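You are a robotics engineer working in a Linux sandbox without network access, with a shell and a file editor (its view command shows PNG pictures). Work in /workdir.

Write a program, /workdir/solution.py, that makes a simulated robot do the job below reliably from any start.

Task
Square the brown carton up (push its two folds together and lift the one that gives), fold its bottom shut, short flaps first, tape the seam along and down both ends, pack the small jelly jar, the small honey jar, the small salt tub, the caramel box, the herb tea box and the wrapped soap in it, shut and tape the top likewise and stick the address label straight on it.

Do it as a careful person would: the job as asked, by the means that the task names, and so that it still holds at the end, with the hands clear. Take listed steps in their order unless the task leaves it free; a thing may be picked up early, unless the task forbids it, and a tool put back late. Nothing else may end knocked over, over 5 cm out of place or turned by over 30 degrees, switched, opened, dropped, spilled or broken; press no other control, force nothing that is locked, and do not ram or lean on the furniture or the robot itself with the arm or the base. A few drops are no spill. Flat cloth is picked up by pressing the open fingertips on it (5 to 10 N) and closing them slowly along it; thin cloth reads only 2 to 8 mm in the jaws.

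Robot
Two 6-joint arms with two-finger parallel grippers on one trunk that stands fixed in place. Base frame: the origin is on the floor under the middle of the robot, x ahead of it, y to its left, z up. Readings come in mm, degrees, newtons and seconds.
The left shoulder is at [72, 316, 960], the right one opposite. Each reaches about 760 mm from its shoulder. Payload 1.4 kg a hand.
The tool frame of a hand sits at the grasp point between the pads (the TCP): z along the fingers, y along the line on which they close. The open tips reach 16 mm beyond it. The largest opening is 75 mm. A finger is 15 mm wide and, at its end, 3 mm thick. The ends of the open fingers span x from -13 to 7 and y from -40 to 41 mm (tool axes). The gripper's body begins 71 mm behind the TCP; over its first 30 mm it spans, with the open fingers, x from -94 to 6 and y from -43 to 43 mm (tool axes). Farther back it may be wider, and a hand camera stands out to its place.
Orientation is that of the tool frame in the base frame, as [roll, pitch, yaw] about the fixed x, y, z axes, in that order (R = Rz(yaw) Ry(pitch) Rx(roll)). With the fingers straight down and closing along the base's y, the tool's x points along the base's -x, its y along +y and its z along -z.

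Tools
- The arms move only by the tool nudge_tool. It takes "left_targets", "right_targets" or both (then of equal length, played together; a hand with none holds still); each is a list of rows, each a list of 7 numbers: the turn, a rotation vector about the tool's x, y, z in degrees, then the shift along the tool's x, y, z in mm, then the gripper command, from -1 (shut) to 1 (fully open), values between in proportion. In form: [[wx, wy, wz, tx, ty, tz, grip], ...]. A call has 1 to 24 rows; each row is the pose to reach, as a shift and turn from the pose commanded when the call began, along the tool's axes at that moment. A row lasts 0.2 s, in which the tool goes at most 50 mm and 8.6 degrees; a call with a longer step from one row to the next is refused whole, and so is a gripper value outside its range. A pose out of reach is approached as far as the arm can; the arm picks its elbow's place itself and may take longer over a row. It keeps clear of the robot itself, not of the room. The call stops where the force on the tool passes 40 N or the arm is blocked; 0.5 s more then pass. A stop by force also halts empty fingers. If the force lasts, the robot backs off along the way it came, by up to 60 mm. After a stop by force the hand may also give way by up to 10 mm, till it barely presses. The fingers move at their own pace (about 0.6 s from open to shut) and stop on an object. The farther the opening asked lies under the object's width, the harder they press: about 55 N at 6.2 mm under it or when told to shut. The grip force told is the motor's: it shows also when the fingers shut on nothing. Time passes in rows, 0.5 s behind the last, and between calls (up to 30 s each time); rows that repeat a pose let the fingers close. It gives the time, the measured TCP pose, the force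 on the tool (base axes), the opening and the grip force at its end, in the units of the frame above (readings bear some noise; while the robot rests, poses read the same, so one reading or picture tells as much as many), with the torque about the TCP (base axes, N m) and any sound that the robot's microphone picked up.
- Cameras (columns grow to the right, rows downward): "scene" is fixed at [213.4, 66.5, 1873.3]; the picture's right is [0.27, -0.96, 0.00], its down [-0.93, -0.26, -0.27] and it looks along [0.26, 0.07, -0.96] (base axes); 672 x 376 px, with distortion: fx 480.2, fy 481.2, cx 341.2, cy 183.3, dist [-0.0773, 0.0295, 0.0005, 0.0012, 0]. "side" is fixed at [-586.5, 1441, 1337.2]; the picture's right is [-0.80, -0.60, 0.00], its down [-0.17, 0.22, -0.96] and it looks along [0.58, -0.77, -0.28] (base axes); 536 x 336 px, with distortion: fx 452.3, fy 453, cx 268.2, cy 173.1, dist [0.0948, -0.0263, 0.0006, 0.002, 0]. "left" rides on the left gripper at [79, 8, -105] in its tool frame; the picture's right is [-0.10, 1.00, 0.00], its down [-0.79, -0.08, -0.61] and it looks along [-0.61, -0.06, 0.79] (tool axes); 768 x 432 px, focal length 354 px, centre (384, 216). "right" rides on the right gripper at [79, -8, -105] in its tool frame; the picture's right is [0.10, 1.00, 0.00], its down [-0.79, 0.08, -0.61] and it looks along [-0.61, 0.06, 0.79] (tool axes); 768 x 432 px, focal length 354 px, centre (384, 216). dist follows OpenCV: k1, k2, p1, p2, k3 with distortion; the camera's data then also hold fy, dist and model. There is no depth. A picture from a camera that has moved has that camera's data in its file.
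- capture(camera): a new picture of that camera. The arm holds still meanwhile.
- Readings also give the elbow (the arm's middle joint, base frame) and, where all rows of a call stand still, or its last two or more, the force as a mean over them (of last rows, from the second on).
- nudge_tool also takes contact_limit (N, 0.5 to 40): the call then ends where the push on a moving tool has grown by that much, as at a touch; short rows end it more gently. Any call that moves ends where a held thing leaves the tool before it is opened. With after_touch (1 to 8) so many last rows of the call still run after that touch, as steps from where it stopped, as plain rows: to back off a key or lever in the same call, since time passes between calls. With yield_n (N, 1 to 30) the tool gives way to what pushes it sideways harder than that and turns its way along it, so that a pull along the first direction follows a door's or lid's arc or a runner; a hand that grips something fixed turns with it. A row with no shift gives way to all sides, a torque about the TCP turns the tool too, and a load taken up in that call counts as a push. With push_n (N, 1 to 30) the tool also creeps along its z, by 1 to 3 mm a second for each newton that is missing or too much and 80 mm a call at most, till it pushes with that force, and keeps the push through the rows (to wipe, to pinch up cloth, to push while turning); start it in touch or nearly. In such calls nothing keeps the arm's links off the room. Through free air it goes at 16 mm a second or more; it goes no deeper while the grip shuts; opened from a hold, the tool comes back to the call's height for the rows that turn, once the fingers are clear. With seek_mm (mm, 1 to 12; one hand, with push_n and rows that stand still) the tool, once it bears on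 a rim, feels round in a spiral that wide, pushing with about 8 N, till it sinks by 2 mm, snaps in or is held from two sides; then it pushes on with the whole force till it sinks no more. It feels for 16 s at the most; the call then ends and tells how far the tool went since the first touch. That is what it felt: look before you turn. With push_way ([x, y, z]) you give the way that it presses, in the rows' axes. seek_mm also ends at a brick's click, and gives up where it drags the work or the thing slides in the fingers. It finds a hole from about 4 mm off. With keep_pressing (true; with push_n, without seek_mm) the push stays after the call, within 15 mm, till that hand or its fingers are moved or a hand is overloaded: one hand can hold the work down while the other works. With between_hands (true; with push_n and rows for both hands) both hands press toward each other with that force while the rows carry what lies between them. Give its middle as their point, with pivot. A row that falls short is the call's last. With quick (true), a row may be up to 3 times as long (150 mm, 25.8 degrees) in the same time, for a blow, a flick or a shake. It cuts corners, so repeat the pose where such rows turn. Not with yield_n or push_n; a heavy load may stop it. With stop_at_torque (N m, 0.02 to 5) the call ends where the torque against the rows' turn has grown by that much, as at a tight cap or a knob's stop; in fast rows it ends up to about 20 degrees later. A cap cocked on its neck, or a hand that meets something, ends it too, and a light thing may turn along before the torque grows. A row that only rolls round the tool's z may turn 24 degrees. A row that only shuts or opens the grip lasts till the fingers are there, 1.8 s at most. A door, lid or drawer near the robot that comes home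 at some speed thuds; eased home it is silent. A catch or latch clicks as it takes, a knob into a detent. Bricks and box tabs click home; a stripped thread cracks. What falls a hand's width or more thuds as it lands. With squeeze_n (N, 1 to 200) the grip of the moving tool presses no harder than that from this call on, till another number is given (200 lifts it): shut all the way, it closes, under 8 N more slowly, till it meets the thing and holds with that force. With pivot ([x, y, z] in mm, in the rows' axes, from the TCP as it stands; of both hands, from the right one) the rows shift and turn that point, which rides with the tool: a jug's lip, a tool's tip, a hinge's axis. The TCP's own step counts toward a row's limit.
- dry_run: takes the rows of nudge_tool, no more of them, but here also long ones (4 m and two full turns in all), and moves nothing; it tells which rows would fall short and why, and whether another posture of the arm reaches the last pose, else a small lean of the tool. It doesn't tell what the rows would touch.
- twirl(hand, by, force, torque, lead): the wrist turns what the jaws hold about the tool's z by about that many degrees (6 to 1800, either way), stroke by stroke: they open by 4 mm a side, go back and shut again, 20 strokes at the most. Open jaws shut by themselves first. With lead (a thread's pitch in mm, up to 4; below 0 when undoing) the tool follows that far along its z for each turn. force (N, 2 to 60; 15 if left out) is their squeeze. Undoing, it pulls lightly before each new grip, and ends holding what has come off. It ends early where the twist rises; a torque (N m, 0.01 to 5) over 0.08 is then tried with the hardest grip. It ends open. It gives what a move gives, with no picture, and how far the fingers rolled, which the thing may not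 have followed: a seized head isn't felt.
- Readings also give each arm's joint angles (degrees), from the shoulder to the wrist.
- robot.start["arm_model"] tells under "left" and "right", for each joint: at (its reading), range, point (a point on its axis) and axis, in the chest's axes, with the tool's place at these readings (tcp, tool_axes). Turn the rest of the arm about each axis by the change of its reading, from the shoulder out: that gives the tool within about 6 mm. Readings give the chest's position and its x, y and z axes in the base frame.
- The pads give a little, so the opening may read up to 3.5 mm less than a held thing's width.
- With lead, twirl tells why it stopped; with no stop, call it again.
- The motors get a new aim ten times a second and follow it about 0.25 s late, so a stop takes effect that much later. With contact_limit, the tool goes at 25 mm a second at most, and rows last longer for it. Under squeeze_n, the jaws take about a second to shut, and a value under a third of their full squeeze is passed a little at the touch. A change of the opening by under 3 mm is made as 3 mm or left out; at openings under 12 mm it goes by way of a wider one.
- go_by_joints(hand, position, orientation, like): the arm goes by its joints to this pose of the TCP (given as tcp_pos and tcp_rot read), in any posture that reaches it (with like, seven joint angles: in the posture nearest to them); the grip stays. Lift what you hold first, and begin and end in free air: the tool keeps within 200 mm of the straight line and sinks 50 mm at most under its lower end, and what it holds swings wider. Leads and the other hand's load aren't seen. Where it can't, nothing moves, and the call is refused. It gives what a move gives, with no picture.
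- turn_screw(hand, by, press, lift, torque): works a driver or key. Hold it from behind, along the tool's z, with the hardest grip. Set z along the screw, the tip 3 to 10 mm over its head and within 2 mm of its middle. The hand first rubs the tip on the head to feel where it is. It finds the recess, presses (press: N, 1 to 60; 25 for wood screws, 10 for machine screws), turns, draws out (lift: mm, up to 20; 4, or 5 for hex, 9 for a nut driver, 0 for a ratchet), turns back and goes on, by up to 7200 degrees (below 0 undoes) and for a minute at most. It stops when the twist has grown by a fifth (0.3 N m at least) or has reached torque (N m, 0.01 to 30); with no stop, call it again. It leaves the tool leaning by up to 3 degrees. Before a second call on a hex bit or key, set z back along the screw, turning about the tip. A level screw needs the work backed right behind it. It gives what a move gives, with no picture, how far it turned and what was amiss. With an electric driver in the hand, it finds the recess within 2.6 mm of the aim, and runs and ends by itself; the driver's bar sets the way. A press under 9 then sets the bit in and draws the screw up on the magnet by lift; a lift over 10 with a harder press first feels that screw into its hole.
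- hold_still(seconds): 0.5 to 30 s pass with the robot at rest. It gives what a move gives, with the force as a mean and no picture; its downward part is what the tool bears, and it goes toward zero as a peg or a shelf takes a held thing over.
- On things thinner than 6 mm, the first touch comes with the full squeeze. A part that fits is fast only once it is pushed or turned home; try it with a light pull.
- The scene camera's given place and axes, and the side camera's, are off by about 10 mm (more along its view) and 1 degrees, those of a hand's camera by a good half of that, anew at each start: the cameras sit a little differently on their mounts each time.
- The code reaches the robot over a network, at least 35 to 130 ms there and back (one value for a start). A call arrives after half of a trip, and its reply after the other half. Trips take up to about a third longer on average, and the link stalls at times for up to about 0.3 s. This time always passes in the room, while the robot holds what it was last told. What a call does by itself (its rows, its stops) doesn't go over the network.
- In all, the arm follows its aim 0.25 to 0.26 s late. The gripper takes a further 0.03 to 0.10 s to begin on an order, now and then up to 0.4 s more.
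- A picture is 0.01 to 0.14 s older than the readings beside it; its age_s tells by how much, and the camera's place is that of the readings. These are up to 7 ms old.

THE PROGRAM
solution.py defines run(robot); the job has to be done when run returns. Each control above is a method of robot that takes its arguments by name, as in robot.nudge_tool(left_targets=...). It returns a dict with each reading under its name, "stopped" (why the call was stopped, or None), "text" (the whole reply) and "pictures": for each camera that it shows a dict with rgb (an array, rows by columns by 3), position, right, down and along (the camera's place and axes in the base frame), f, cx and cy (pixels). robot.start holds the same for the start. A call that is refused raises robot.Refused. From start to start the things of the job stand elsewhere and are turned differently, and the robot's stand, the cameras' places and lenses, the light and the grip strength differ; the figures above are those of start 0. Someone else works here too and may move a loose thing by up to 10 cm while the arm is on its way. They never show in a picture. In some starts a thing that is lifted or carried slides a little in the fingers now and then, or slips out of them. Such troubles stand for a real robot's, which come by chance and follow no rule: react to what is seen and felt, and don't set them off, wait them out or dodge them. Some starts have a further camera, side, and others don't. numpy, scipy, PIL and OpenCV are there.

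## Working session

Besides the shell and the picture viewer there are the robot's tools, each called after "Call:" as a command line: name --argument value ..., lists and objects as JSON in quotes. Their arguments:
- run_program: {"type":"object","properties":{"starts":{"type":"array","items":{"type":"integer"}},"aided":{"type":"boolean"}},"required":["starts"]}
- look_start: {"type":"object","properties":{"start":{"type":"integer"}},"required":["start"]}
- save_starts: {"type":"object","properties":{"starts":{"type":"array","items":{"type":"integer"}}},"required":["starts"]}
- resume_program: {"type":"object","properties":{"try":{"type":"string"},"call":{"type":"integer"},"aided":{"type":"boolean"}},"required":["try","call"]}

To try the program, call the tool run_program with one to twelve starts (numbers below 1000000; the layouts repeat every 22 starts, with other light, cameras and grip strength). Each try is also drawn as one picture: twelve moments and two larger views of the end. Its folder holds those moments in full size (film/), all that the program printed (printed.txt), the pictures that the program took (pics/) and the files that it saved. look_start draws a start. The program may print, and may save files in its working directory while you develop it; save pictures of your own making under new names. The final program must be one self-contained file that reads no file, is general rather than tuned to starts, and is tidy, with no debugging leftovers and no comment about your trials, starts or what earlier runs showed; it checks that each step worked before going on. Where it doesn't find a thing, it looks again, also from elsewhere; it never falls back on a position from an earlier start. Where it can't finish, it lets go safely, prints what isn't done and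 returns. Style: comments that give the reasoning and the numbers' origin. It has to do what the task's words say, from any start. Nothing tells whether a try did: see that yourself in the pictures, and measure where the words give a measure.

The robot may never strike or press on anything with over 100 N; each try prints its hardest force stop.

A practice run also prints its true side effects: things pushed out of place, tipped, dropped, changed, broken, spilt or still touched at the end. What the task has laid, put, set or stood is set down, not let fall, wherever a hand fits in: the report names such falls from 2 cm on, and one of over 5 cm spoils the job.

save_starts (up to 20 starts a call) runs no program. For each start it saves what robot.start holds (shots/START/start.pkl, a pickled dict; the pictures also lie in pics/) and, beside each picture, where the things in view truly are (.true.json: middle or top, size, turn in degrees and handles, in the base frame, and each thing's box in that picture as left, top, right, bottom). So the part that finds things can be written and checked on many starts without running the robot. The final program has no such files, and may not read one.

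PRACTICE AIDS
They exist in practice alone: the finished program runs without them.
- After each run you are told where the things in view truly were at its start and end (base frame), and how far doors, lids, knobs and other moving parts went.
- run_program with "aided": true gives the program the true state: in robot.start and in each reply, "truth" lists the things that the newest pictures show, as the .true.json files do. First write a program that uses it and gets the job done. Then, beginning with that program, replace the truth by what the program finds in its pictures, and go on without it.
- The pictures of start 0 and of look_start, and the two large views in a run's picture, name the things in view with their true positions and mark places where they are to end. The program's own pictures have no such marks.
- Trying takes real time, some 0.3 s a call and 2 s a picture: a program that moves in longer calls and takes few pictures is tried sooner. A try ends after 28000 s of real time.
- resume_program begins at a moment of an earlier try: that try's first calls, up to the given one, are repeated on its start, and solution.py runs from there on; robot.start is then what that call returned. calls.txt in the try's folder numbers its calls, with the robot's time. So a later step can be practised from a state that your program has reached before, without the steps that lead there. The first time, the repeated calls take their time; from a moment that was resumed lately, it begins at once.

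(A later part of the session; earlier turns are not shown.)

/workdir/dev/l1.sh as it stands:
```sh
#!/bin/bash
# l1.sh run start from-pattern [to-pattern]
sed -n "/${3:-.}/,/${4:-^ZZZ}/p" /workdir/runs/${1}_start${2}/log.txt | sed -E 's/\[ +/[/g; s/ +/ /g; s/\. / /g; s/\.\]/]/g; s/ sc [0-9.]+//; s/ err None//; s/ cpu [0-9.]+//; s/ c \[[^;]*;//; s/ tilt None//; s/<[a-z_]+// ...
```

```bash
cd /workdir; dev/l1.sh 107 38 "CKPT fold" | sed -n '/press_short/,$p' | cut -c1-150; echo; dev/l1.sh 107 36 "CKPT slide" | cut -c1-150
```

```text
#180 press_short | l [426 87 940] e[1 -1 0] f[-1 1.1 2.1] g59
 glance [475 -27 -32 90 66 50 -5 2] moved 0 sup 0.47/178 cin [471, -28, 891] yaw -30.0; bb=-1 fb=-1 lb=45 rb=61 bw=93 lw=87 rw=87
#184 press_short | l [435 86 925] e[-3 2 -3] f[1 -0.8 -1.1] g52 | r [535 -66 937] e[0 -1 -3] f[-0.5 -0.2 1.6] g0
#185 press_short | l [446 79 921] e[0 0 1] f[2.3 -1.5 -2.5] g52 | r [529 -60 930] e[2 -1 1] f[-0.9 -0.1 1.9] g0
#186 press_short | l [449 77 917] e[1 -1 2] f[3.1 -2.1 -5.5] g52 | r [529 -58 928] e[7 -2 10] f[-1 0.5 0.3] g0
#187 press_short | l [453 75 911] e[2 0 2] f[3.1 -2.2 -8.5] g52 | r [509 -58 898] e[-9 -4 -8] f[0.1 1 -4.3] g0
#188 press_short | l [455 73 907] e[4 -2 2] f[1.3 -1.1 -9.9] g52 | r [509 -57 888] e[-8 -4 -9] f[1.5 1.4 -4.1] g0
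#189 press_short | l [454 75 902] e[2 0 2] f[0.3 -0.5 -10.7] g52 | r [511 -55 883] e[-6 -2 -7] f[2.3 1.6 -4.2] g0
#190 press_short | l [452 75 897] e[0 -1 -4] f[-1.2 0.5 -8.7] g52 | r [514 -54 885] e[-4 0 -5] f[2 1.2 -2.9] g0
 TRUE cin [475, -29, 891] yaw -30.0; bb=-2 fb=-1 lb=113 rb=103 bw=93 lw=87 rw=87
#192 twist_left | l [451 75 896] e[-2 -1 -5] f[-2.4 2.1 -5.9] g40
#193 twist_left | l [450 68 911] e[3 0 3] f[-3.2 -0.3 2.3] g8
#194 lift | r [519 -53 978] e[1 0 -2] f[-2 -0.9 2.9] g0
#195 twist_left | l [451 62 915] e[3 -7 7] f[-0 1.2 -1.5] g4
 TRUE cin [481, -36, 898] yaw -29.0; bb=43 fb=-1 lb=93 rb=89 bw=93 lw=87 rw=87
CKPT long call 196 t 273
#197 go | r [456 -136 997] e[1 -2 2] f[0.6 -0.2 -1.3] g0
 glance [499 -30 -30 90 88 90 48 2] moved 23 sup 0.55/114 cin [481, -36, 898] yaw -29.0; bb=42 fb=-1 lb=92 rb=88 lt=1 bw=93 lw=87
#200 sweep_right<> | r [483 -129 973] e[-5 1 16] f[3.1 -0.4 -6.5] g0
#201 sweep_right<> | r [493 -114 974] e[-1 6 17] f[4.9 0.8 -11.8] g0 | l [449 62 913] e[1 -6 5] f[-1.4 -1.3 -2.7] g4
#202 sweep_right<> | r [500 -100 971] e[7 11 15] f[6.5 1.6 -16.6] g0 | l [448 61 911] e[0 -7 3] f[-3.6 -2.1 -2.6] g4
#203 sweep_right<> | r [512 -93 931] e[15 11 -23] f[1.7 0.7 -8.7] g0 | l [447 62 907] e[-1 -7 -1] f[-4.5 -0.1 -2.3] g4
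#204 sweep_right<> | r [503 -97 930] e[1 -5 -18] f[-0.5 1.2 -2.9] g0 | l [450 71 906] e[1 0 -2] f[-4.5 1.6 -0.7] g4
FAILED long the right hand cannot reach [516 -71 939]

CKPT slide call 530 t 790
#531 go | r [305 -327 984] e[0 0 -2] f[-0.7 -0.2 2.8] g75
#532 go | l [322 22 930] e[-2 1 -1] f[-0.2 -0.7 0.3] g44
 saw carton [443 4 -32 91 3 -0 7 -0] moved 2 sup 0.82/342 cin [444, 2, 728] yaw 148.0; fb=90 rb=90 bt=1 ft=-1 lt=1 rt=-1 bw=92 rw=88
#536 seize_flap | l [322 22 929] e[-1 0 -2] f[-0.1 -0.1 0.6] g44
#537 seize_flap | l [324 20 881] e[1 -2 5] f[-0.4 -1.4 -1.1] g44
#538 seize_flap | l [324 20 880] e[2 -2 5] f[-0.5 -1.3 -1 ] g3
#539 slide | l [327 17 881] e[-5 5 0] f[-0.4 -2.8 -3.3] g3
#540 slide | l [331 13 881] e[-9 7 0] f[1.1 -5.6 -4.8] g3
#541 slide | l [342 0 881] e[-6 2 0] f[2.4 -6 -4.1] g3
#542 slide | l [357 -12 881] e[0 -2 1] f[2.9 -5.5 -3.8] g3
#543 slide | l [364 -17 881] e[-2 0 0] f[2.7 -4.8 -3.9] g3
#544 slide | l [376 -27 881] e[1 -3 1] f[2.8 -4.1 -3.7] g3
#545 slide | l [381 -31 881] e[-2 0 1] f[3 -4.2 -4.4] g3
#546 slide | l [381 -31 881] e[1 0 0] f[-0.5 -0.6 -0 ] g3
 saw carton [498 -47 -33 91 4 4 3 -2] moved 8 sup 0.85/180 cin [500, -51, 728] yaw 146.0; fb=90 rb=90 bt=-2 ft=-1 rt=2 bw=92 rw=88
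CKPT fold2 call 548 t 809
#549 go | r [618 -125 944] e[-2 0 2] f[1.2 0.3 -1.1] g0
 saw carton [491 -50 -33 91 0 4 -0 -0] moved 7 sup 0.67/143 cin [500, -51, 728] yaw 146.0; rb=90 bt=-2 ft=-1 lt=1 rt=2 lw=88 rw=88
#552 fold_far | r [610 -127 882] e[-1 0 -5] f[-0.1 -0 1.6] g0
#553 fold_far | r [594 -119 883] e[-4 0 -4] f[-1.1 0.4 0.9] g0 | l [381 -31 880] e[1 0 -1] f[0.6 -0.7 0.1] g3
#554 fold_far | r [586 -114 882] e[0 -4 -4] f[-3 1 1.1] g0 | l [381 -31 880] e[1 0 -1] f[0.8 -1.1 0.2] g3
#555 fold_far | r [574 -107 877] e[0 -5 -5] f[-3.7 1.7 2.1] g0 | l [382 -30 880] e[2 1 -1] f[1.2 -1.8 -0.3] g3
#556 fold_far | r [563 -99 873] e[0 -6 -2] f[-4.1 2.3 2.7] g0 | l [381 -30 880] e[1 1 -1] f[2 -2 -0.1] g3
#557 fold_far | r [559 -86 876] e[6 -1 10] f[-3.6 2.8 1 ] g0 | l [382 -30 880] e[1 1 -1] f[2 -2.7 -0.3] g3
#558 fold_far | r [544 -75 862] e[-2 6 5] f[-2.8 2.3 -1.6] g0 | l [381 -31 880] e[1 0 -1] f[2 -2.8 0.1] g3
#559 fold_far | r [540 -71 852] e[-1 6 6] f[0.1 1.6 -4.4] g0 | l [382 -31 880] e[1 0 -1] f[0.3 -2.1 0.1] g3
#560 fold_far | r [537 -71 830] e[0 4 -5] f[0.4 0.4 -4.2] g0 | l [382 -31 880] e[1 0 -1] f[-1.3 -1.6 0.1] g3
#561 fold_far | r [537 -71 825] e[1 4 1] f[0.5 -0.7 -4 ] g0 | l [381 -31 880] e[1 0 -1] f[-0.4 -0.1 0 ] g3
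#562 fold_far | r [539 -73 814] e[1 2 3] f[1.8 -1.1 -4.8] g0 | l [381 -32 880] e[0 0 -1] f[-0.6 0.5 -0 ] g3
#563 fold_far | r [604 -116 872] e[2 -1 1] f[0.2 0 -0.8] g0 | l [381 -31 880] e[0 0 -1] f[-0.3 -0.6 -0.1] g3
#564 fold_short | l [380 -31 881] e[0 0 0] f[-0.3 -0.7 -0.3] g37
#565 lift | l [381 -31 926] e[1 0 -5] f[-0 0.2 0.9] g38
 glance [495 -51 -32 90 59 7 -1 3] moved 3 sup 0.69/318 cin [500, -51, 728] yaw 146.0; lb=90 bt=-1 ft=-1 lt=52 lw=88 rw=88
#569 go | r [603 -116 858] e[0 2 2] f[2 0.3 -2.9] g0
#570 go | l [412 62 919] e[0 0 -2] f[0.5 -0.1 0.9] g75
#571 bend_near | l [416 59 879] e[-1 0 1] f[0.8 -0.2 -3 ] g75 | r [602 -116 814] e[-1 2 3] f[2.7 0.9 -4.6] g0
#572 bend_near | l [430 51 877] e[1 -1 0] f[1.5 -0.6 -0.3] g75 | r [602 -114 815] e[-1 4 4] f[1.2 1.4 -6.2] g0
#573 bend_near | l [439 48 875] e[-1 3 -2] f[2.9 -1.7 -0.1] g75 | r [603 -114 816] e[0 4 5] f[0.1 1.9 -7.3] g0
#574 bend_near | l [452 39 873] e[-2 2 1] f[3.1 -2 -0.7] g75 | r [604 -114 816] e[0 4 5] f[-0.3 2.1 -7.7] g0
#575 bend_near | l [465 31 862] e[0 1 -3] f[2.9 -2 -0.8] g75 | r [604 -114 816] e[1 4 6] f[-0.8 2.2 -8 ] g0
#576 bend_near | l [471 27 854] e[0 1 -1] f[2.8 -2 -1.6] g75 | r [604 -114 816] e[0 4 5] f[-0.3 1.9 -7.3] g0
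#577 bend_near | l [477 23 845] e[1 0 4] f[2.2 -2 -3.7] g75 | r [603 -114 814] e[0 4 4] f[0.4 1.3 -5.9] g0
#578 bend_near | l [482 20 829] e[4 -2 -1] f[1 -1.4 -5.1] g75 | r [603 -115 814] e[0 3 3] f[0.7 0.9 -4.7] g0
#579 bend_near | l [483 19 825] e[5 -3 3] f[-0.4 -0.9 -5.6] g75 | r [603 -117 812] e[0 1 2] f[1.4 0.3 -3 ] g0
 TRUE cin [500, -51, 728] yaw 146.0; lb=90 bt=-1 lt=52 rt=90 bw=92 lw=88 rw=88
#581 bend_near | l [458 36 868] e[0 1 -5] f[-0.8 1 2.4] g75 | r [561 -89 869] e[2 2 -3] f[-2 -0.8 2.5] g0 CLEAR-7
#582 press_short | l [445 64 866] e[1 -1 -2] f[-2.2 2.4 4.2] g60
 glance [489 -43 -31 90 56 47 0 -0] moved 10 sup 0.56/223 cin [500, -51, 728] yaw 146.0; lb=90 bt=-1 ft=-1 lt=52 rt=46 lw=88 rw=88
#586 press_short | l [450 68 856] e[-1 0 0] f[2.2 -1.7 -3.4] g51 | r [552 -83 864] e[1 -3 -4] f[-1.2 0.1 2.3] g0
#587 press_short | l [457 64 844] e[-1 1 -4] f[1.2 -0.6 -1.2] g51 | r [544 -75 861] e[2 0 4] f[-1.3 0.2 1.7] g0
#588 press_short | l [460 64 842] e[-2 3 -1] f[2.6 -1.7 -4.7] g51 | r [539 -70 853] e[3 2 7] f[-0.1 0.6 -0.9] g0
#589 press_short | l [463 60 837] e[-1 0 0] f[3 -2.3 -7.5] g51 | r [520 -73 816] e[-13 -3 -18] f[0.9 0.6 -4.1] g0
#590 press_short | l [465 59 835] e[0 -1 3] f[3.5 -2.6 -11 ] g51 | r [520 -74 809] e[-11 -5 -16] f[0.6 0.3 -0.3] g0
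#591 press_short | l [468 57 832] e[3 -2 3] f[2.4 -1.8 -11.3] g51 | r [529 -69 814] e[-3 0 -4] f[-0.3 -0.2 1.6] g0
#592 press_short | l [468 56 831] e[3 -3 2] f[0.8 -0.6 -10 ] g51 | r [531 -68 814] e[-1 1 -4] f[-1.5 -0.7 3.3] g0
 TRUE cin [500, -51, 728] yaw 146.0; bt=-1 ft=-1 lt=52 rt=98 bw=92 lw=88 rw=88
#594 twist_left | l [467 58 830] e[2 -3 0] f[-1.1 1.3 -7.4] g40
#595 twist_left | l [480 23 872] e[19 -28 34] f[-11.7 4.7 5.4] g23
#596 lift | r [529 -85 901] e[-2 -15 -7] f[-1.3 1.7 2.8] g0
#597 twist_left | l [481 3 882] e[20 -48 43] f[-4 6.3 -4.9] g3
 TRUE cin [541, -43, 758] yaw 162.0; bb=90 bt=8 ft=1 lt=53 rt=98 bw=93 rw=87
CKPT long2 call 598 t 859
#599 go | r [469 -153 925] e[-1 -2 2] f[0.7 -0.5 -2.3] g0
 glance [489 -43 -31 90 86 90 48 -0] moved 0 sup 0.21/36 cin [541, -43, 758] yaw 162.0; bb=90 bt=8 ft=1 lt=53 rt=98 bw=93 rw=87
#602 sweep_right<> | r [474 -144 886] e[-1 -1 1] f[0.4 -0.1 -1.2] g0
#603 sweep_right<> | r [486 -125 883] e[5 9 -2] f[0.1 0.5 -0.3] g0 | l [481 2 884] e[20 -49 45] f[3.5 -3 -8.4] g3
#604 sweep_right<> | r [493 -111 883] e[8 15 -2] f[-0.1 0.4 -0.1] g0 | l [480 1 884] e[19 -50 46] f[4.2 -3.9 -8.6] g3
#605 sweep_right<> | r [492 -109 881] e[2 9 -1] f[-0.5 -0.3 0.3] g0 | l [484 11 878] e[22 -41 40] f[-1 1.5 -7.9] g3
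#606 sweep_right<> | r [501 -93 874] e[1 3 -2] f[-0.4 -0.3 0.4] g0 | l [483 27 870] e[21 -26 32] f[-2.7 1.8 -6.4] g3
#607 sweep_right<> | r [501 -74 862] e[-5 -4 -5] f[-0.3 -0.3 0.2] g0 | l [484 29 869] e[21 -24 31] f[-1.3 1.5 -6.9] g3
#608 sweep_right<> | r [504 -68 853] e[-7 -8 -2] f[0.3 -0.1 -1.3] g0 | l [484 32 867] e[21 -22 29] f[-2.5 2.5 -6.3] g3
#609 sweep_right<> | r [508 -62 850] e[-7 -9 8] f[1.9 0 -5.5] g0 | l [484 34 864] e[22 -19 26] f[-6.3 5 -4.7] g3
 ! 610 stopped in row 1 (left hand): the arm was blocked; the commanded pose is now the measured one 
#610 sweep_right<> | r [510 -61 845] e[0 0 0] f[0 0 0] g0 | l [486 37 861] e[0 0 0] f[0 0 0] g3
 ! 611 stopped in row 4 (left hand): the arm was blocked; the commanded pose is now the measured one 
#611 sweep_right<> | r [503 -58 844] e[0 0 0] f[0 0 0] g0 CLEAR-10 | l [485 38 856] e[0 0 0] f[0 0 0] g3
 TRUE cin [536, -35, 741] yaw 162.0; fb=90 bt=7 ft=1 lt=52 rt=97 bw=93 rw=87
#613 sweep_right<> | l [475 -1 887] e[15 -51 49] f[-5.8 7.6 -7.3] g4 CLEAR-4 | r [484 -108 875] e[-4 -22 1] f[1 3.3 2.2] g0 CLEAR-4
#614 sweep_right<> | l [478 4 883] e[16 -47 45] f[-1.1 5.5 -12.6] g4 CLEAR-8
 dq [-1.5 0.2 1.8 -3.7 -3.7 -0.6]
#615 go | r [484 -115 918] e[1 3 -5] f[-0.4 -0.8 0.3] g0
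 anchored [-1.3 0.3 1.6 -1 -2 0.4] 880
 glance [496 -9 -28 90 86 90 48 -0] moved 0 sup 0.13/20 cin [534, -38, 758] yaw 164.0; bb=90 bt=8 ft=1 lt=53 rt=97 bw=93 rw=87
#619 sweep_right<> | r [487 -109 886] e[-1 1 1] f[0.8 -0 -1.6] g0
#620 sweep_right<> | r [496 -93 884] e[3 9 -1] f[0.3 0.4 -0.2] g0 | l [478 2 885] e[16 -48 46] f[1.8 0.8 -9.4] g4
#621 sweep_right<> | r [500 -84 883] e[4 9 -1] f[0.5 1 -0.7] g0 | l [477 2 885] e[16 -48 46] f[2 -0.4 -9.6] g4
#622 sweep_right<> | r [504 -72 879] e[3 11 -4] f[0.2 0.2 -0.4] g0 | l [479 12 880] e[18 -40 41] f[-1.8 2 -8 ] g4
#623 sweep_right<> | r [513 -59 875] e[4 3 -2] f[-0.6 -0.2 0.2] g0 | l [482 28 874] e[20 -25 35] f[-4.3 3.1 -5.9] g4
#624 sweep_right<> | r [513 -50 874] e[-4 -13 7] f[0.8 1.3 -2.5] g0 | l [482 34 869] e[20 -20 31] f[-2.5 2.3 -6.1] g4
FAILED long2 the right hand cannot reach [523 -21 855]
```

```bash
cd /workdir; wc -l src/*.py; cat src/h_fold.py
```

```text
   213 src/a_geom.py
   340 src/b_arm.py
   301 src/c_see.py
   342 src/d_things.py
   167 src/e_survey.py
   128 src/f_carry.py
   331 src/g_open.py
   337 src/h_fold.py
   352 src/i_tape.py
    71 src/j_turn.py
   130 src/k_pack.py
   101 src/l_label.py
    57 src/z_run.py
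  2870 total
# =====================================================================================
# Folding the four flaps that are on top. The empty carton slides at under 1 N, so one hand
# always takes up what the other pushes. Flaps spring back to about 0.6 of how far they went,
# which is why each is held until the next one lies over it.
# =====================================================================================
TORQUE = {'a': 0.27, 'n': 0.4}  # N m that bend a short and a long flap


def crease(carton, key):
    """The middle of a flap's crease, the way out of the carton there, and the way along the crease."""
    middle, half, axes = carton.panels(carton.x)[0][FLAPS.index(key)]
    run, up, out = axes.T
    return middle + up * half[1] - out * CARD / 2, out, run


def on_flap(carton, key, angle, radius, over=4, along=0):
    hinge, out, run = crease(carton, key)
    return hinge + radius * (Z * cosd(angle) - out * sind(angle)) + over * (out * cosd(angle) + Z * sind(angle)) + along * run


def slope(out, R):
    """How far the hand's outline leans over a flap that it pushes inward, from the vertical."""
    roots = grid((-80, 2), (-26, 26), [-66]) @ R.T
    return np.degrees(np.arctan2(-roots @ out, roots[:, 2]).max())


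def plough(carton, key, R, angle, along=0):
    """The fingertip's place and push with which the hand's outline holds a flap's edge at this angle."""
    out = crease(carton, key)[1]
    lean = max(slope(out, R), angle)
    radius = FLAP * cosd(lean - angle) if lean > angle else FLAP - 17
    return (on_flap(carton, key, angle, FLAP, along=along) - 17 * (Z * cosd(lean) - out * sind(lean)),
            -(out * cosd(lean) + Z * sind(lean)) * TORQUE[key[0]] * 1000 / radius)


def astride(carton, lean, twist=0):
    """Tool axes that close across the left long flap, which is bent in by `twist`, with the tips leant ahead."""
    _, out, run = crease(carton, 'n+')
    return frame((out * sind(twist) - Z * cosd(twist)) * cosd(lean) + run * sind(lean), out * cosd(twist) + Z * sind(twist))


def inner_tip(gap):
    return TIP - Y * (max(gap, 4) / 2 + 1.5)


def lift(bot, *arms, height=90):
    plans = {}
    for arm in arms:
        p, R = arm.aim
        plans[arm] = arm.plan([(p + Z * height, arm.reaching(R, p + Z * height), None, 0 * X)], step=30)
    bot.play(plans)


def pusher(arm, carton, key, along, tilt, az, camera):
    """Tool axes, given against the seam's heading, for a push from over this flap's edge to where it lies flat."""
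    return arm.reaching(leaning(tilt, carton.x[2] + az, carton.x[2] + camera), on_flap(carton, key, 0, 95, 22, along),
                        on_flap(carton, key, 90, 57, 0, along), point=TIP)


def press_down(bot, heights):
    """The hands bear on harder until their points, which are aimed lower, are down: {arm: (point, height)}.

    Tells whether they are, give or take the 7 mm by which an arm's place is in doubt, and the first one has card under it.
    """
    for _ in range(4):
        if any(arm.at(point)[2] > height for arm, (point, height) in heights.items()):
            bot.play({arm: arm.steer((None,) * 4, point) for arm, (point, _) in heights.items()})
    first = next(iter(heights))
    return first.felt(heights[first][0])[2] < -2 and all(arm.at(point)[2] <= height + 7 for arm, (point, height) in heights.items())


def far_pusher(bot):
    return pusher(bot.right, bot.carton, 'a+', 0, 40, 55, -96)


def fold_far(bot):
    """The right hand ploughs the far flap in while the left one holds the near flap.

    The flap's corner would jam on a long flap unless the walls are square, so the finger takes the far wall along
    sideways till they are. In the empty carton the flap is overbent, so that it rests low enough to keep them so.
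    """
    L, R, carton = bot.left, bot.right, bot.carton
    deepest = 118 if carton.state == 'on flaps' else 104
    for _ in range(4):
        hover(bot, carton, lambda: {R: (on_flap(carton, 'a+', 0, 120, 35), far_pusher(bot), -1, TIP)})
        A, (x, y, az, skew), ways = R.aim[1], carton.x[:4], []
        bot.move(R, plough(carton, 'a+', A, -12)[0] + Z * 3, A, point=TIP, step=25)
        for angle in np.linspace(0, deepest, 10):
            turn = (skew - 90) * min(1, angle / 50)  # of the long walls, about the near wall
            carton.x[:4] = *(V(x, y, 0) + (toward(az + turn) - toward(az)) * LONG / 2)[:2], az + turn, skew - turn
            place, push = plough(carton, 'a+', A, angle)
            ways.append((place, None, None, push * min(0.8, 0.3 + angle / 30)))
        down = bot.creep(R, ways, jam=28, answer=lambda push: L.plan([(None, None, None, -0.7 * push * LEVEL)], rows=1)) \
            and press_down(bot, {R: (TIP, carton.top[2] - 6)})
        # Straight up first: a finger that has slipped over the flap's edge would hook it.
        bot.play({R: R.plan([(R.at(TIP) * LEVEL + Z * (carton.top[2] + height), None, None, 0 * X) for height in (30, 75)]
                            + [(hook(carton, A)[0] + Z * 60,)], TIP, rows=2), L: L.plan([(None, None, None, 0 * X)], rows=3)})
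        if down:
            return carton.expect(far=0.6 * deepest - 8)
    raise Failed('the far flap did not fold')


def hook(carton, R):
    """The right fingertip's place and push as a backstop over the far crease."""
    hinge, out, _ = crease(carton, 'a+')
    lean = slope(out, R)
    return hinge + 3 * out + 2 * Z - 20 * (Z * cosd(lean) - out * sind(lean)), -3 * (out + Z * np.tan(np.radians(lean)))


def heel(gap):
    """The corner with which the left hand's inner finger, leaning, bears on the near flap."""
    return inner_tip(gap) + 7 * X


def sweep_end(carton):
    """The left hand's pose 15 mm beyond the farthest that it reaches in folding."""
    (hinge, out, run), R = crease(carton, 'a-'), astride(carton, 15)
    return hinge - out * 57 + run * 14 + Z * 46 - R @ inner_tip(75), R


def bend_near(bot):
    """The left hand stands astride the left long flap and sweeps the near flap down with its inner finger.

    The hand is nearly upright, because one that leans into its push ducks and jams. The right hand is the backstop.
    """
    L, R, carton = bot.left, bot.right, bot.carton
    hinge, out, run = crease(carton, 'a-')
    hinge, tip, A = hinge + 14 * run, inner_tip(75), far_pusher(bot)
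    stop, hold = hook(carton, A)
    bot.go(R, stop + Z * 45, A, -1, point=TIP)
    bot.go(L, hinge + out * 20 + Z * 100, astride(carton, 15), 1, point=tip)
    bot.play({L: L.plan([(hinge + out * 14 + Z * 56,)], tip, rows=3), R: R.plan([(stop, None, None, 0.2 * hold)], TIP, rows=3)})
    # Inward and up from the crease (mm), push inward and down (N):
    steps = ((0, 56, 2, 0), (14, 55, 3.3, 0), (30, 51, 3.5, .8), (42, 44, 3.3, 1.8), (50, 33, 3, 3), (55, 20, 2, 4),
             (57, 8, 1, 4.6), (57, 1, 0, 4.8))
    bot.creep(L, [(hinge - out * d + Z * h, None, None, -out * level - Z * down) for d, h, level, down in steps], tip,
              answer=lambda push: R.plan([(None, None, None, hold * np.clip(-push @ out / 3.3, 0.2, 1.5))], TIP, rows=1))
    press_down(bot, {L: (tip, hinge[2] + 7)})
    st(bot)
    bot.play({L: L.plan([(hinge - out * 52 + Z * 27, None, None, 0 * X), (hinge - out * 34 + Z * 52,)], tip, rows=2),
              R: R.plan([(stop + Z * 30, None, None, 0 * X), (on_flap(carton, 'a+', 40, 60, 6),)], TIP, rows=2)})
    carton.expect(near=50)


def on_near(carton, angle, across):
    """The heel's place on the near flap: so near the crease that the palm stays behind the end of the long flap."""
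    return on_flap(carton, 'a-', angle, 31, along=across)


def press_short(bot):
    """Presses both bent short flaps flat, and tells whether they lie so. A fingertip doesn't slide on the card,
    it drags the carton along: hence each follows its flap's arc.
    """
    L, R, carton = bot.left, bot.right, bot.carton
    bot.move(L, on_near(carton, 10, 40) + Z * 10, astride(carton, 46), opening(60), point=heel(60))
    glance(bot, None, L, R)
    hinge, out, _ = crease(carton, 'a-')
    bot.play({L: L.plan([(on_near(carton, 35, 47), astride(carton, 46, 4), opening(52))], heel(52), rows=2),
              R: R.plan([(on_flap(carton, 'a+', 45, 60, 6),)], TIP, rows=2)})
    for angle in (57, 70, 81, 90, 97, 97):
        push = -(out * cosd(angle) + Z * sind(angle)) * min(7.5, (angle - 50) / 5.5)
        bot.play({L: L.steer((on_near(carton, angle, 47), None, None, push), heel(52)),
                  R: R.steer((on_flap(carton, 'a+', angle, 60), None, None, -4 * Z * (angle > 70)))})
    down = press_down(bot, {L: (heel(52), hinge[2] + 4), R: (TIP, hinge[2] + 3)})
    st(bot)
    return down


HELD = 48  # the left long flap's angle in the hand; from there on it keeps the short flaps under the right one


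def twist_left(bot):
    """The left hand shuts on the left long flap and twists it in, until it keeps the short ones down by itself."""
    L, R, carton = bot.left, bot.right, bot.carton
    bot.creep(L, [(on_near(carton, 97, 55), astride(carton, 46, 8), opening(40), None)], heel(40), rows=2)
    push, rows = Z * L.pushing[2], []
    # Toward the near flap's edge the heel rises and stops pushing, or it would wedge between that edge and the wall.
    for gap, across, twist, rise in ((33, 58, 16, 0), (27, 61, 24, 0), (20, 65, 32, 0), (13, 67, 41, 3), (7, 68, 49, 7), (0, 68, 57, 8)):
        way = on_near(carton, 97, across) + Z * rise, astride(carton, 46, twist), opening(gap), push * max(0, 1 - rise / 6)
        rows += L.plan([way], heel(gap), rows=1)
    bot.play({L: rows})
    lift(bot, R)
    bot.move(L, on_near(carton, 97, 68) + Z * 8, astride(carton, 46, HELD), point=heel(0))
    st(bot)
    return 1 < L.gap < 12


def long_pusher(bot, arm):
    """This hand's long flap, where along it the hand pushes, and the tool axes that leave the other hand room."""
    key, along, *axes = ('n+', -52, 50, 8, -160) if arm is bot.left else ('n-', 40, 28, 70, -150)
    return key, along, pusher(arm, bot.carton, key, along, *axes)


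def bend_long(bot, arm, start):
    """Ploughs this hand's long flap flat from the angle at which it stands, and keeps it pressed."""
    carton, (key, along, A) = bot.carton, long_pusher(bot, arm)
    bot.go(arm, plough(carton, key, A, start, along)[0] + Z * 35 + crease(carton, key)[1] * 8, A, -1, point=TIP)
    bot.creep(arm, [(p, None, None, f * np.clip((angle - start + 8) / 30, 0, 0.8)) for angle in np.linspace(start - 10, 92, 7)
                    for p, f in [plough(carton, key, A, angle, along)]])
    bot.move(arm, force=-10 * Z, rows=2)
    st(bot)


def sweep_right(bot):
    """Folds the right long flap against the left hand's hold on the other one. Tells whether it went down."""
    L, R, carton = bot.left, bot.right, bot.carton
    key, along, _ = long_pusher(bot, R)
    A = pusher(R, carton, key, along, 24, 13, -132)  # not leaning into the push
    bot.go(R, plough(carton, key, A, 0, along)[0] + Z * 35 + crease(carton, key)[1] * 12, A, -1, point=TIP)
    glance(bot, None, R)
    (hinge, out, run), placed = crease(carton, key), carton.x.copy()
    grip, axes, held, B = L.at(heel(0)), L.pose()[1], L.aim[0] + L.aim[1] @ heel(0), L.aim[1]
    bot.move(R, hinge + run * along + out * 18 + Z * 60, point=TIP, step=25)
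    # Inward and up from the crease (mm), push inward and down (N), and the left flap's angle, which has to make way:
    for d, h, level, down, twist in ((-8, 60, 2, 1, HELD), (3, 59, 4.5, 2.5, HELD), (14, 57, 5.5, 3.5, 41), (28, 51, 6, 4, 33),
                                     (41, 42, 5.5, 5, 33), (50, 30, 4.5, 6.5, 33), (55, 17, 3, 7.5, 33), (57, 6, 1.5, 9, 33),
                                     (57, 2, 0, 12, 33)):
        turn = rotvec(L.pose()[1] @ axes.T)[2]  # the carton goes with the hand that holds it
        carton.x[:3] = (L.at(heel(0)) + rot(Z, turn) @ (placed[:3] - grip)) * LEVEL + Z * (placed[2] + turn)
        hinge, out, run = crease(carton, key)
        rows = R.steer((hinge + run * along - out * d + Z * h, None, None, -out * level - Z * down), most=16)
        # The left hand answers as if it reached to where the push is: that takes up its torque too.
        C, reach = rot(toward(placed[2]), twist - HELD) @ B, R.at(TIP) - held
        bot.play({R: rows, L: L.plan([(held + reach, C, None, -0.85 * rows[-1][2][0] * LEVEL - 2 * Z)], heel(0) + reach @ C, rows=1)})
        if R.behind > 36:
            break
    st(bot)
    if R.at(TIP)[2] < carton.top[2] + 16:
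        return True
    bot.move_both((held, rot(toward(placed[2]), 9) @ B, None, -4 * Z), (R.at(heel(0)) + out * 30 + Z * 30, None, None, 0 * X),
                  point=heel(0), rows=5)
    bot.move(L, held, B, point=heel(0))
    return False


def draw_off(bot, gap):
    """Opens the left hand on its long flap and draws it off bit by bit, so that a caught fingertip can work free."""
    L = bot.left
    bot.move(L, grip=opening(gap), force=0 * X)
    for length in (10, 15, 20, 25):
        bot.move(L, L.aim[0] - L.aim[1][:, 2] * length)


def fold_long(bot):
    L, R, carton = bot.left, bot.right, bot.carton
    if not any(sweep_right(bot) for _ in range(3)):
        raise Failed('the right long flap did not fold')
    carton.expect(right=92, left=30)
    bot.move(R, R.at(TIP), long_pusher(bot, R)[2], force=-10 * Z, point=TIP)
    bot.move(L, *L.pose(), force=0 * X, rows=3)
    draw_off(bot, 25)
    glance(bot, None, L)
    bend_long(bot, L, 28)
    lift(bot, L, R)


def astray(carton, place):
    return norm((carton.x[:3] - place) * V(1, 1, 5))


def shove(bot, place, within=22):
    """Pushes the folded carton to its place with a fingertip, each time on the spot of wall that lies farthest out."""
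    carton = bot.carton
    spots = V(*[(along, side * HALF, carton.placed(carton.x)[0][2] - TABLE - 12) for along in (-80, 80) for side in (-1, 1)])
    spots = np.r_[spots, spots[:2] * Z + V(-X, X) * (LONG / 2 + CARD)]

    def best_push(p, inward, depth):
        Rs = V(*[leaning(tilt, heading(inward) + az, camera) for tilt in (-15, 5, 30, 45, 60) for az in range(-60, 61, 30)
                 for camera in range(0, 360, 30)])
        there = bot.obstacles(carton) + Carton(np.r_[carton.x[:2] + inward[:2] * depth, carton.x[2:]], carton.state).blocks()
        merits = V(*[np.minimum(bot.rate(arm, (p - inward * 20 - Rs @ TIP)[:, None], Rs[:, None], 0, bot.obstacles()),
                                bot.rate(arm, (p + inward * depth - Rs @ TIP)[:, None], Rs[:, None], 0, there, 10) + 10)
                     for arm in bot.arms])
        i, j = np.unravel_index(merits.argmax(), merits.shape)
        return depth + 5 * min(0, merits[i, j] - 22), bot.arms[i], Rs[j], p, inward, depth

    for _ in range(10):
        if astray(carton, place) < within:
            return
        ps, inwards = local(carton.x, spots), V(Y, -Y, Y, -Y, X, -X) @ rot(Z, carton.x[2]).T
        depths = ((local(place, spots) - ps) * inwards).sum(1)
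        depths *= min(1, 50 / depths.max())
        merit, arm, R, p, inward, depth = max((best_push(*push) for push in zip(ps, inwards, depths) if push[2] > 0),
                                              key=lambda push: push[0])
        if merit < -30:
            break
        bot.go(arm, p - inward * 20, R, -1, point=TIP)
        bot.creep(arm, [(p + inward * d, None, None, 0 * X) for d in (*np.arange(0, depth, 12), depth, depth)], most=7)
        bot.move(arm, p + inward * (depth - 20), force=0 * X, point=TIP, rows=3)
        carton.x[:2] += inward[:2] * depth / 2
        watch(bot, arm)
        follow(bot, carton, None, *bot.arms)
    if astray(carton, place) > within + 18:
        raise Failed('the carton could not be pushed into place')


def fold_short(bot):
    """Begins with the near flap in the left hand, and ends with the left long flap there."""
    L, R, carton = bot.left, bot.right, bot.carton
    fold_far(bot)
    bot.move(L, grip=0)
    lift(bot, L, height=50)
    if not glance(bot, None, L, R):
        follow(bot, carton, None, L, R)
    for _ in range(3):
        bend_near(bot)
        if press_short(bot) and twist_left(bot):
            return carton.expect(left=HELD, far=86, near=90)
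        bot.move(L, L.at(0 * X), astride(carton, 46), opening(50), 0 * X)
        draw_off(bot, 50)
        lift(bot, L, R, height=70)
        follow(bot, carton, None, L, R)
    raise Failed('the short flaps did not fold')


def check_fold(bot):
    """Let go, folded long flaps rest at about 50 degrees. One that still stands shows in the outline, and is bent again."""
    carton = bot.carton
    for _ in range(3):
        carton.expect(far=88, near=88, left=50, right=55)
        views = recognise(bot, carton)
        gains = {key: carton.cover(views, key, 8) - carton.cover(views, key, 70 if key[0] == 'a' else 52) for key in FLAPS}
        LOG('   standing', np.round(list(gains.values())))
        angles = {bot.right: 50 * (gains['n-'] < 6), bot.left: 50 * (gains['n+'] < 6)}
        if all(angles.values()):
            return
        carton.expect(left=angles[bot.left], right=angles[bot.right])
        for arm in sorted(angles, key=angles.get, reverse=True):  # the hand on the folded flap holds the carton
            bend_long(bot, arm, angles[arm])
        lift(bot, *bot.arms)
    raise Failed('the long flaps did not fold')


def fold(bot):
    fold_short(bot)
    fold_long(bot)
    check_fold(bot)
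```

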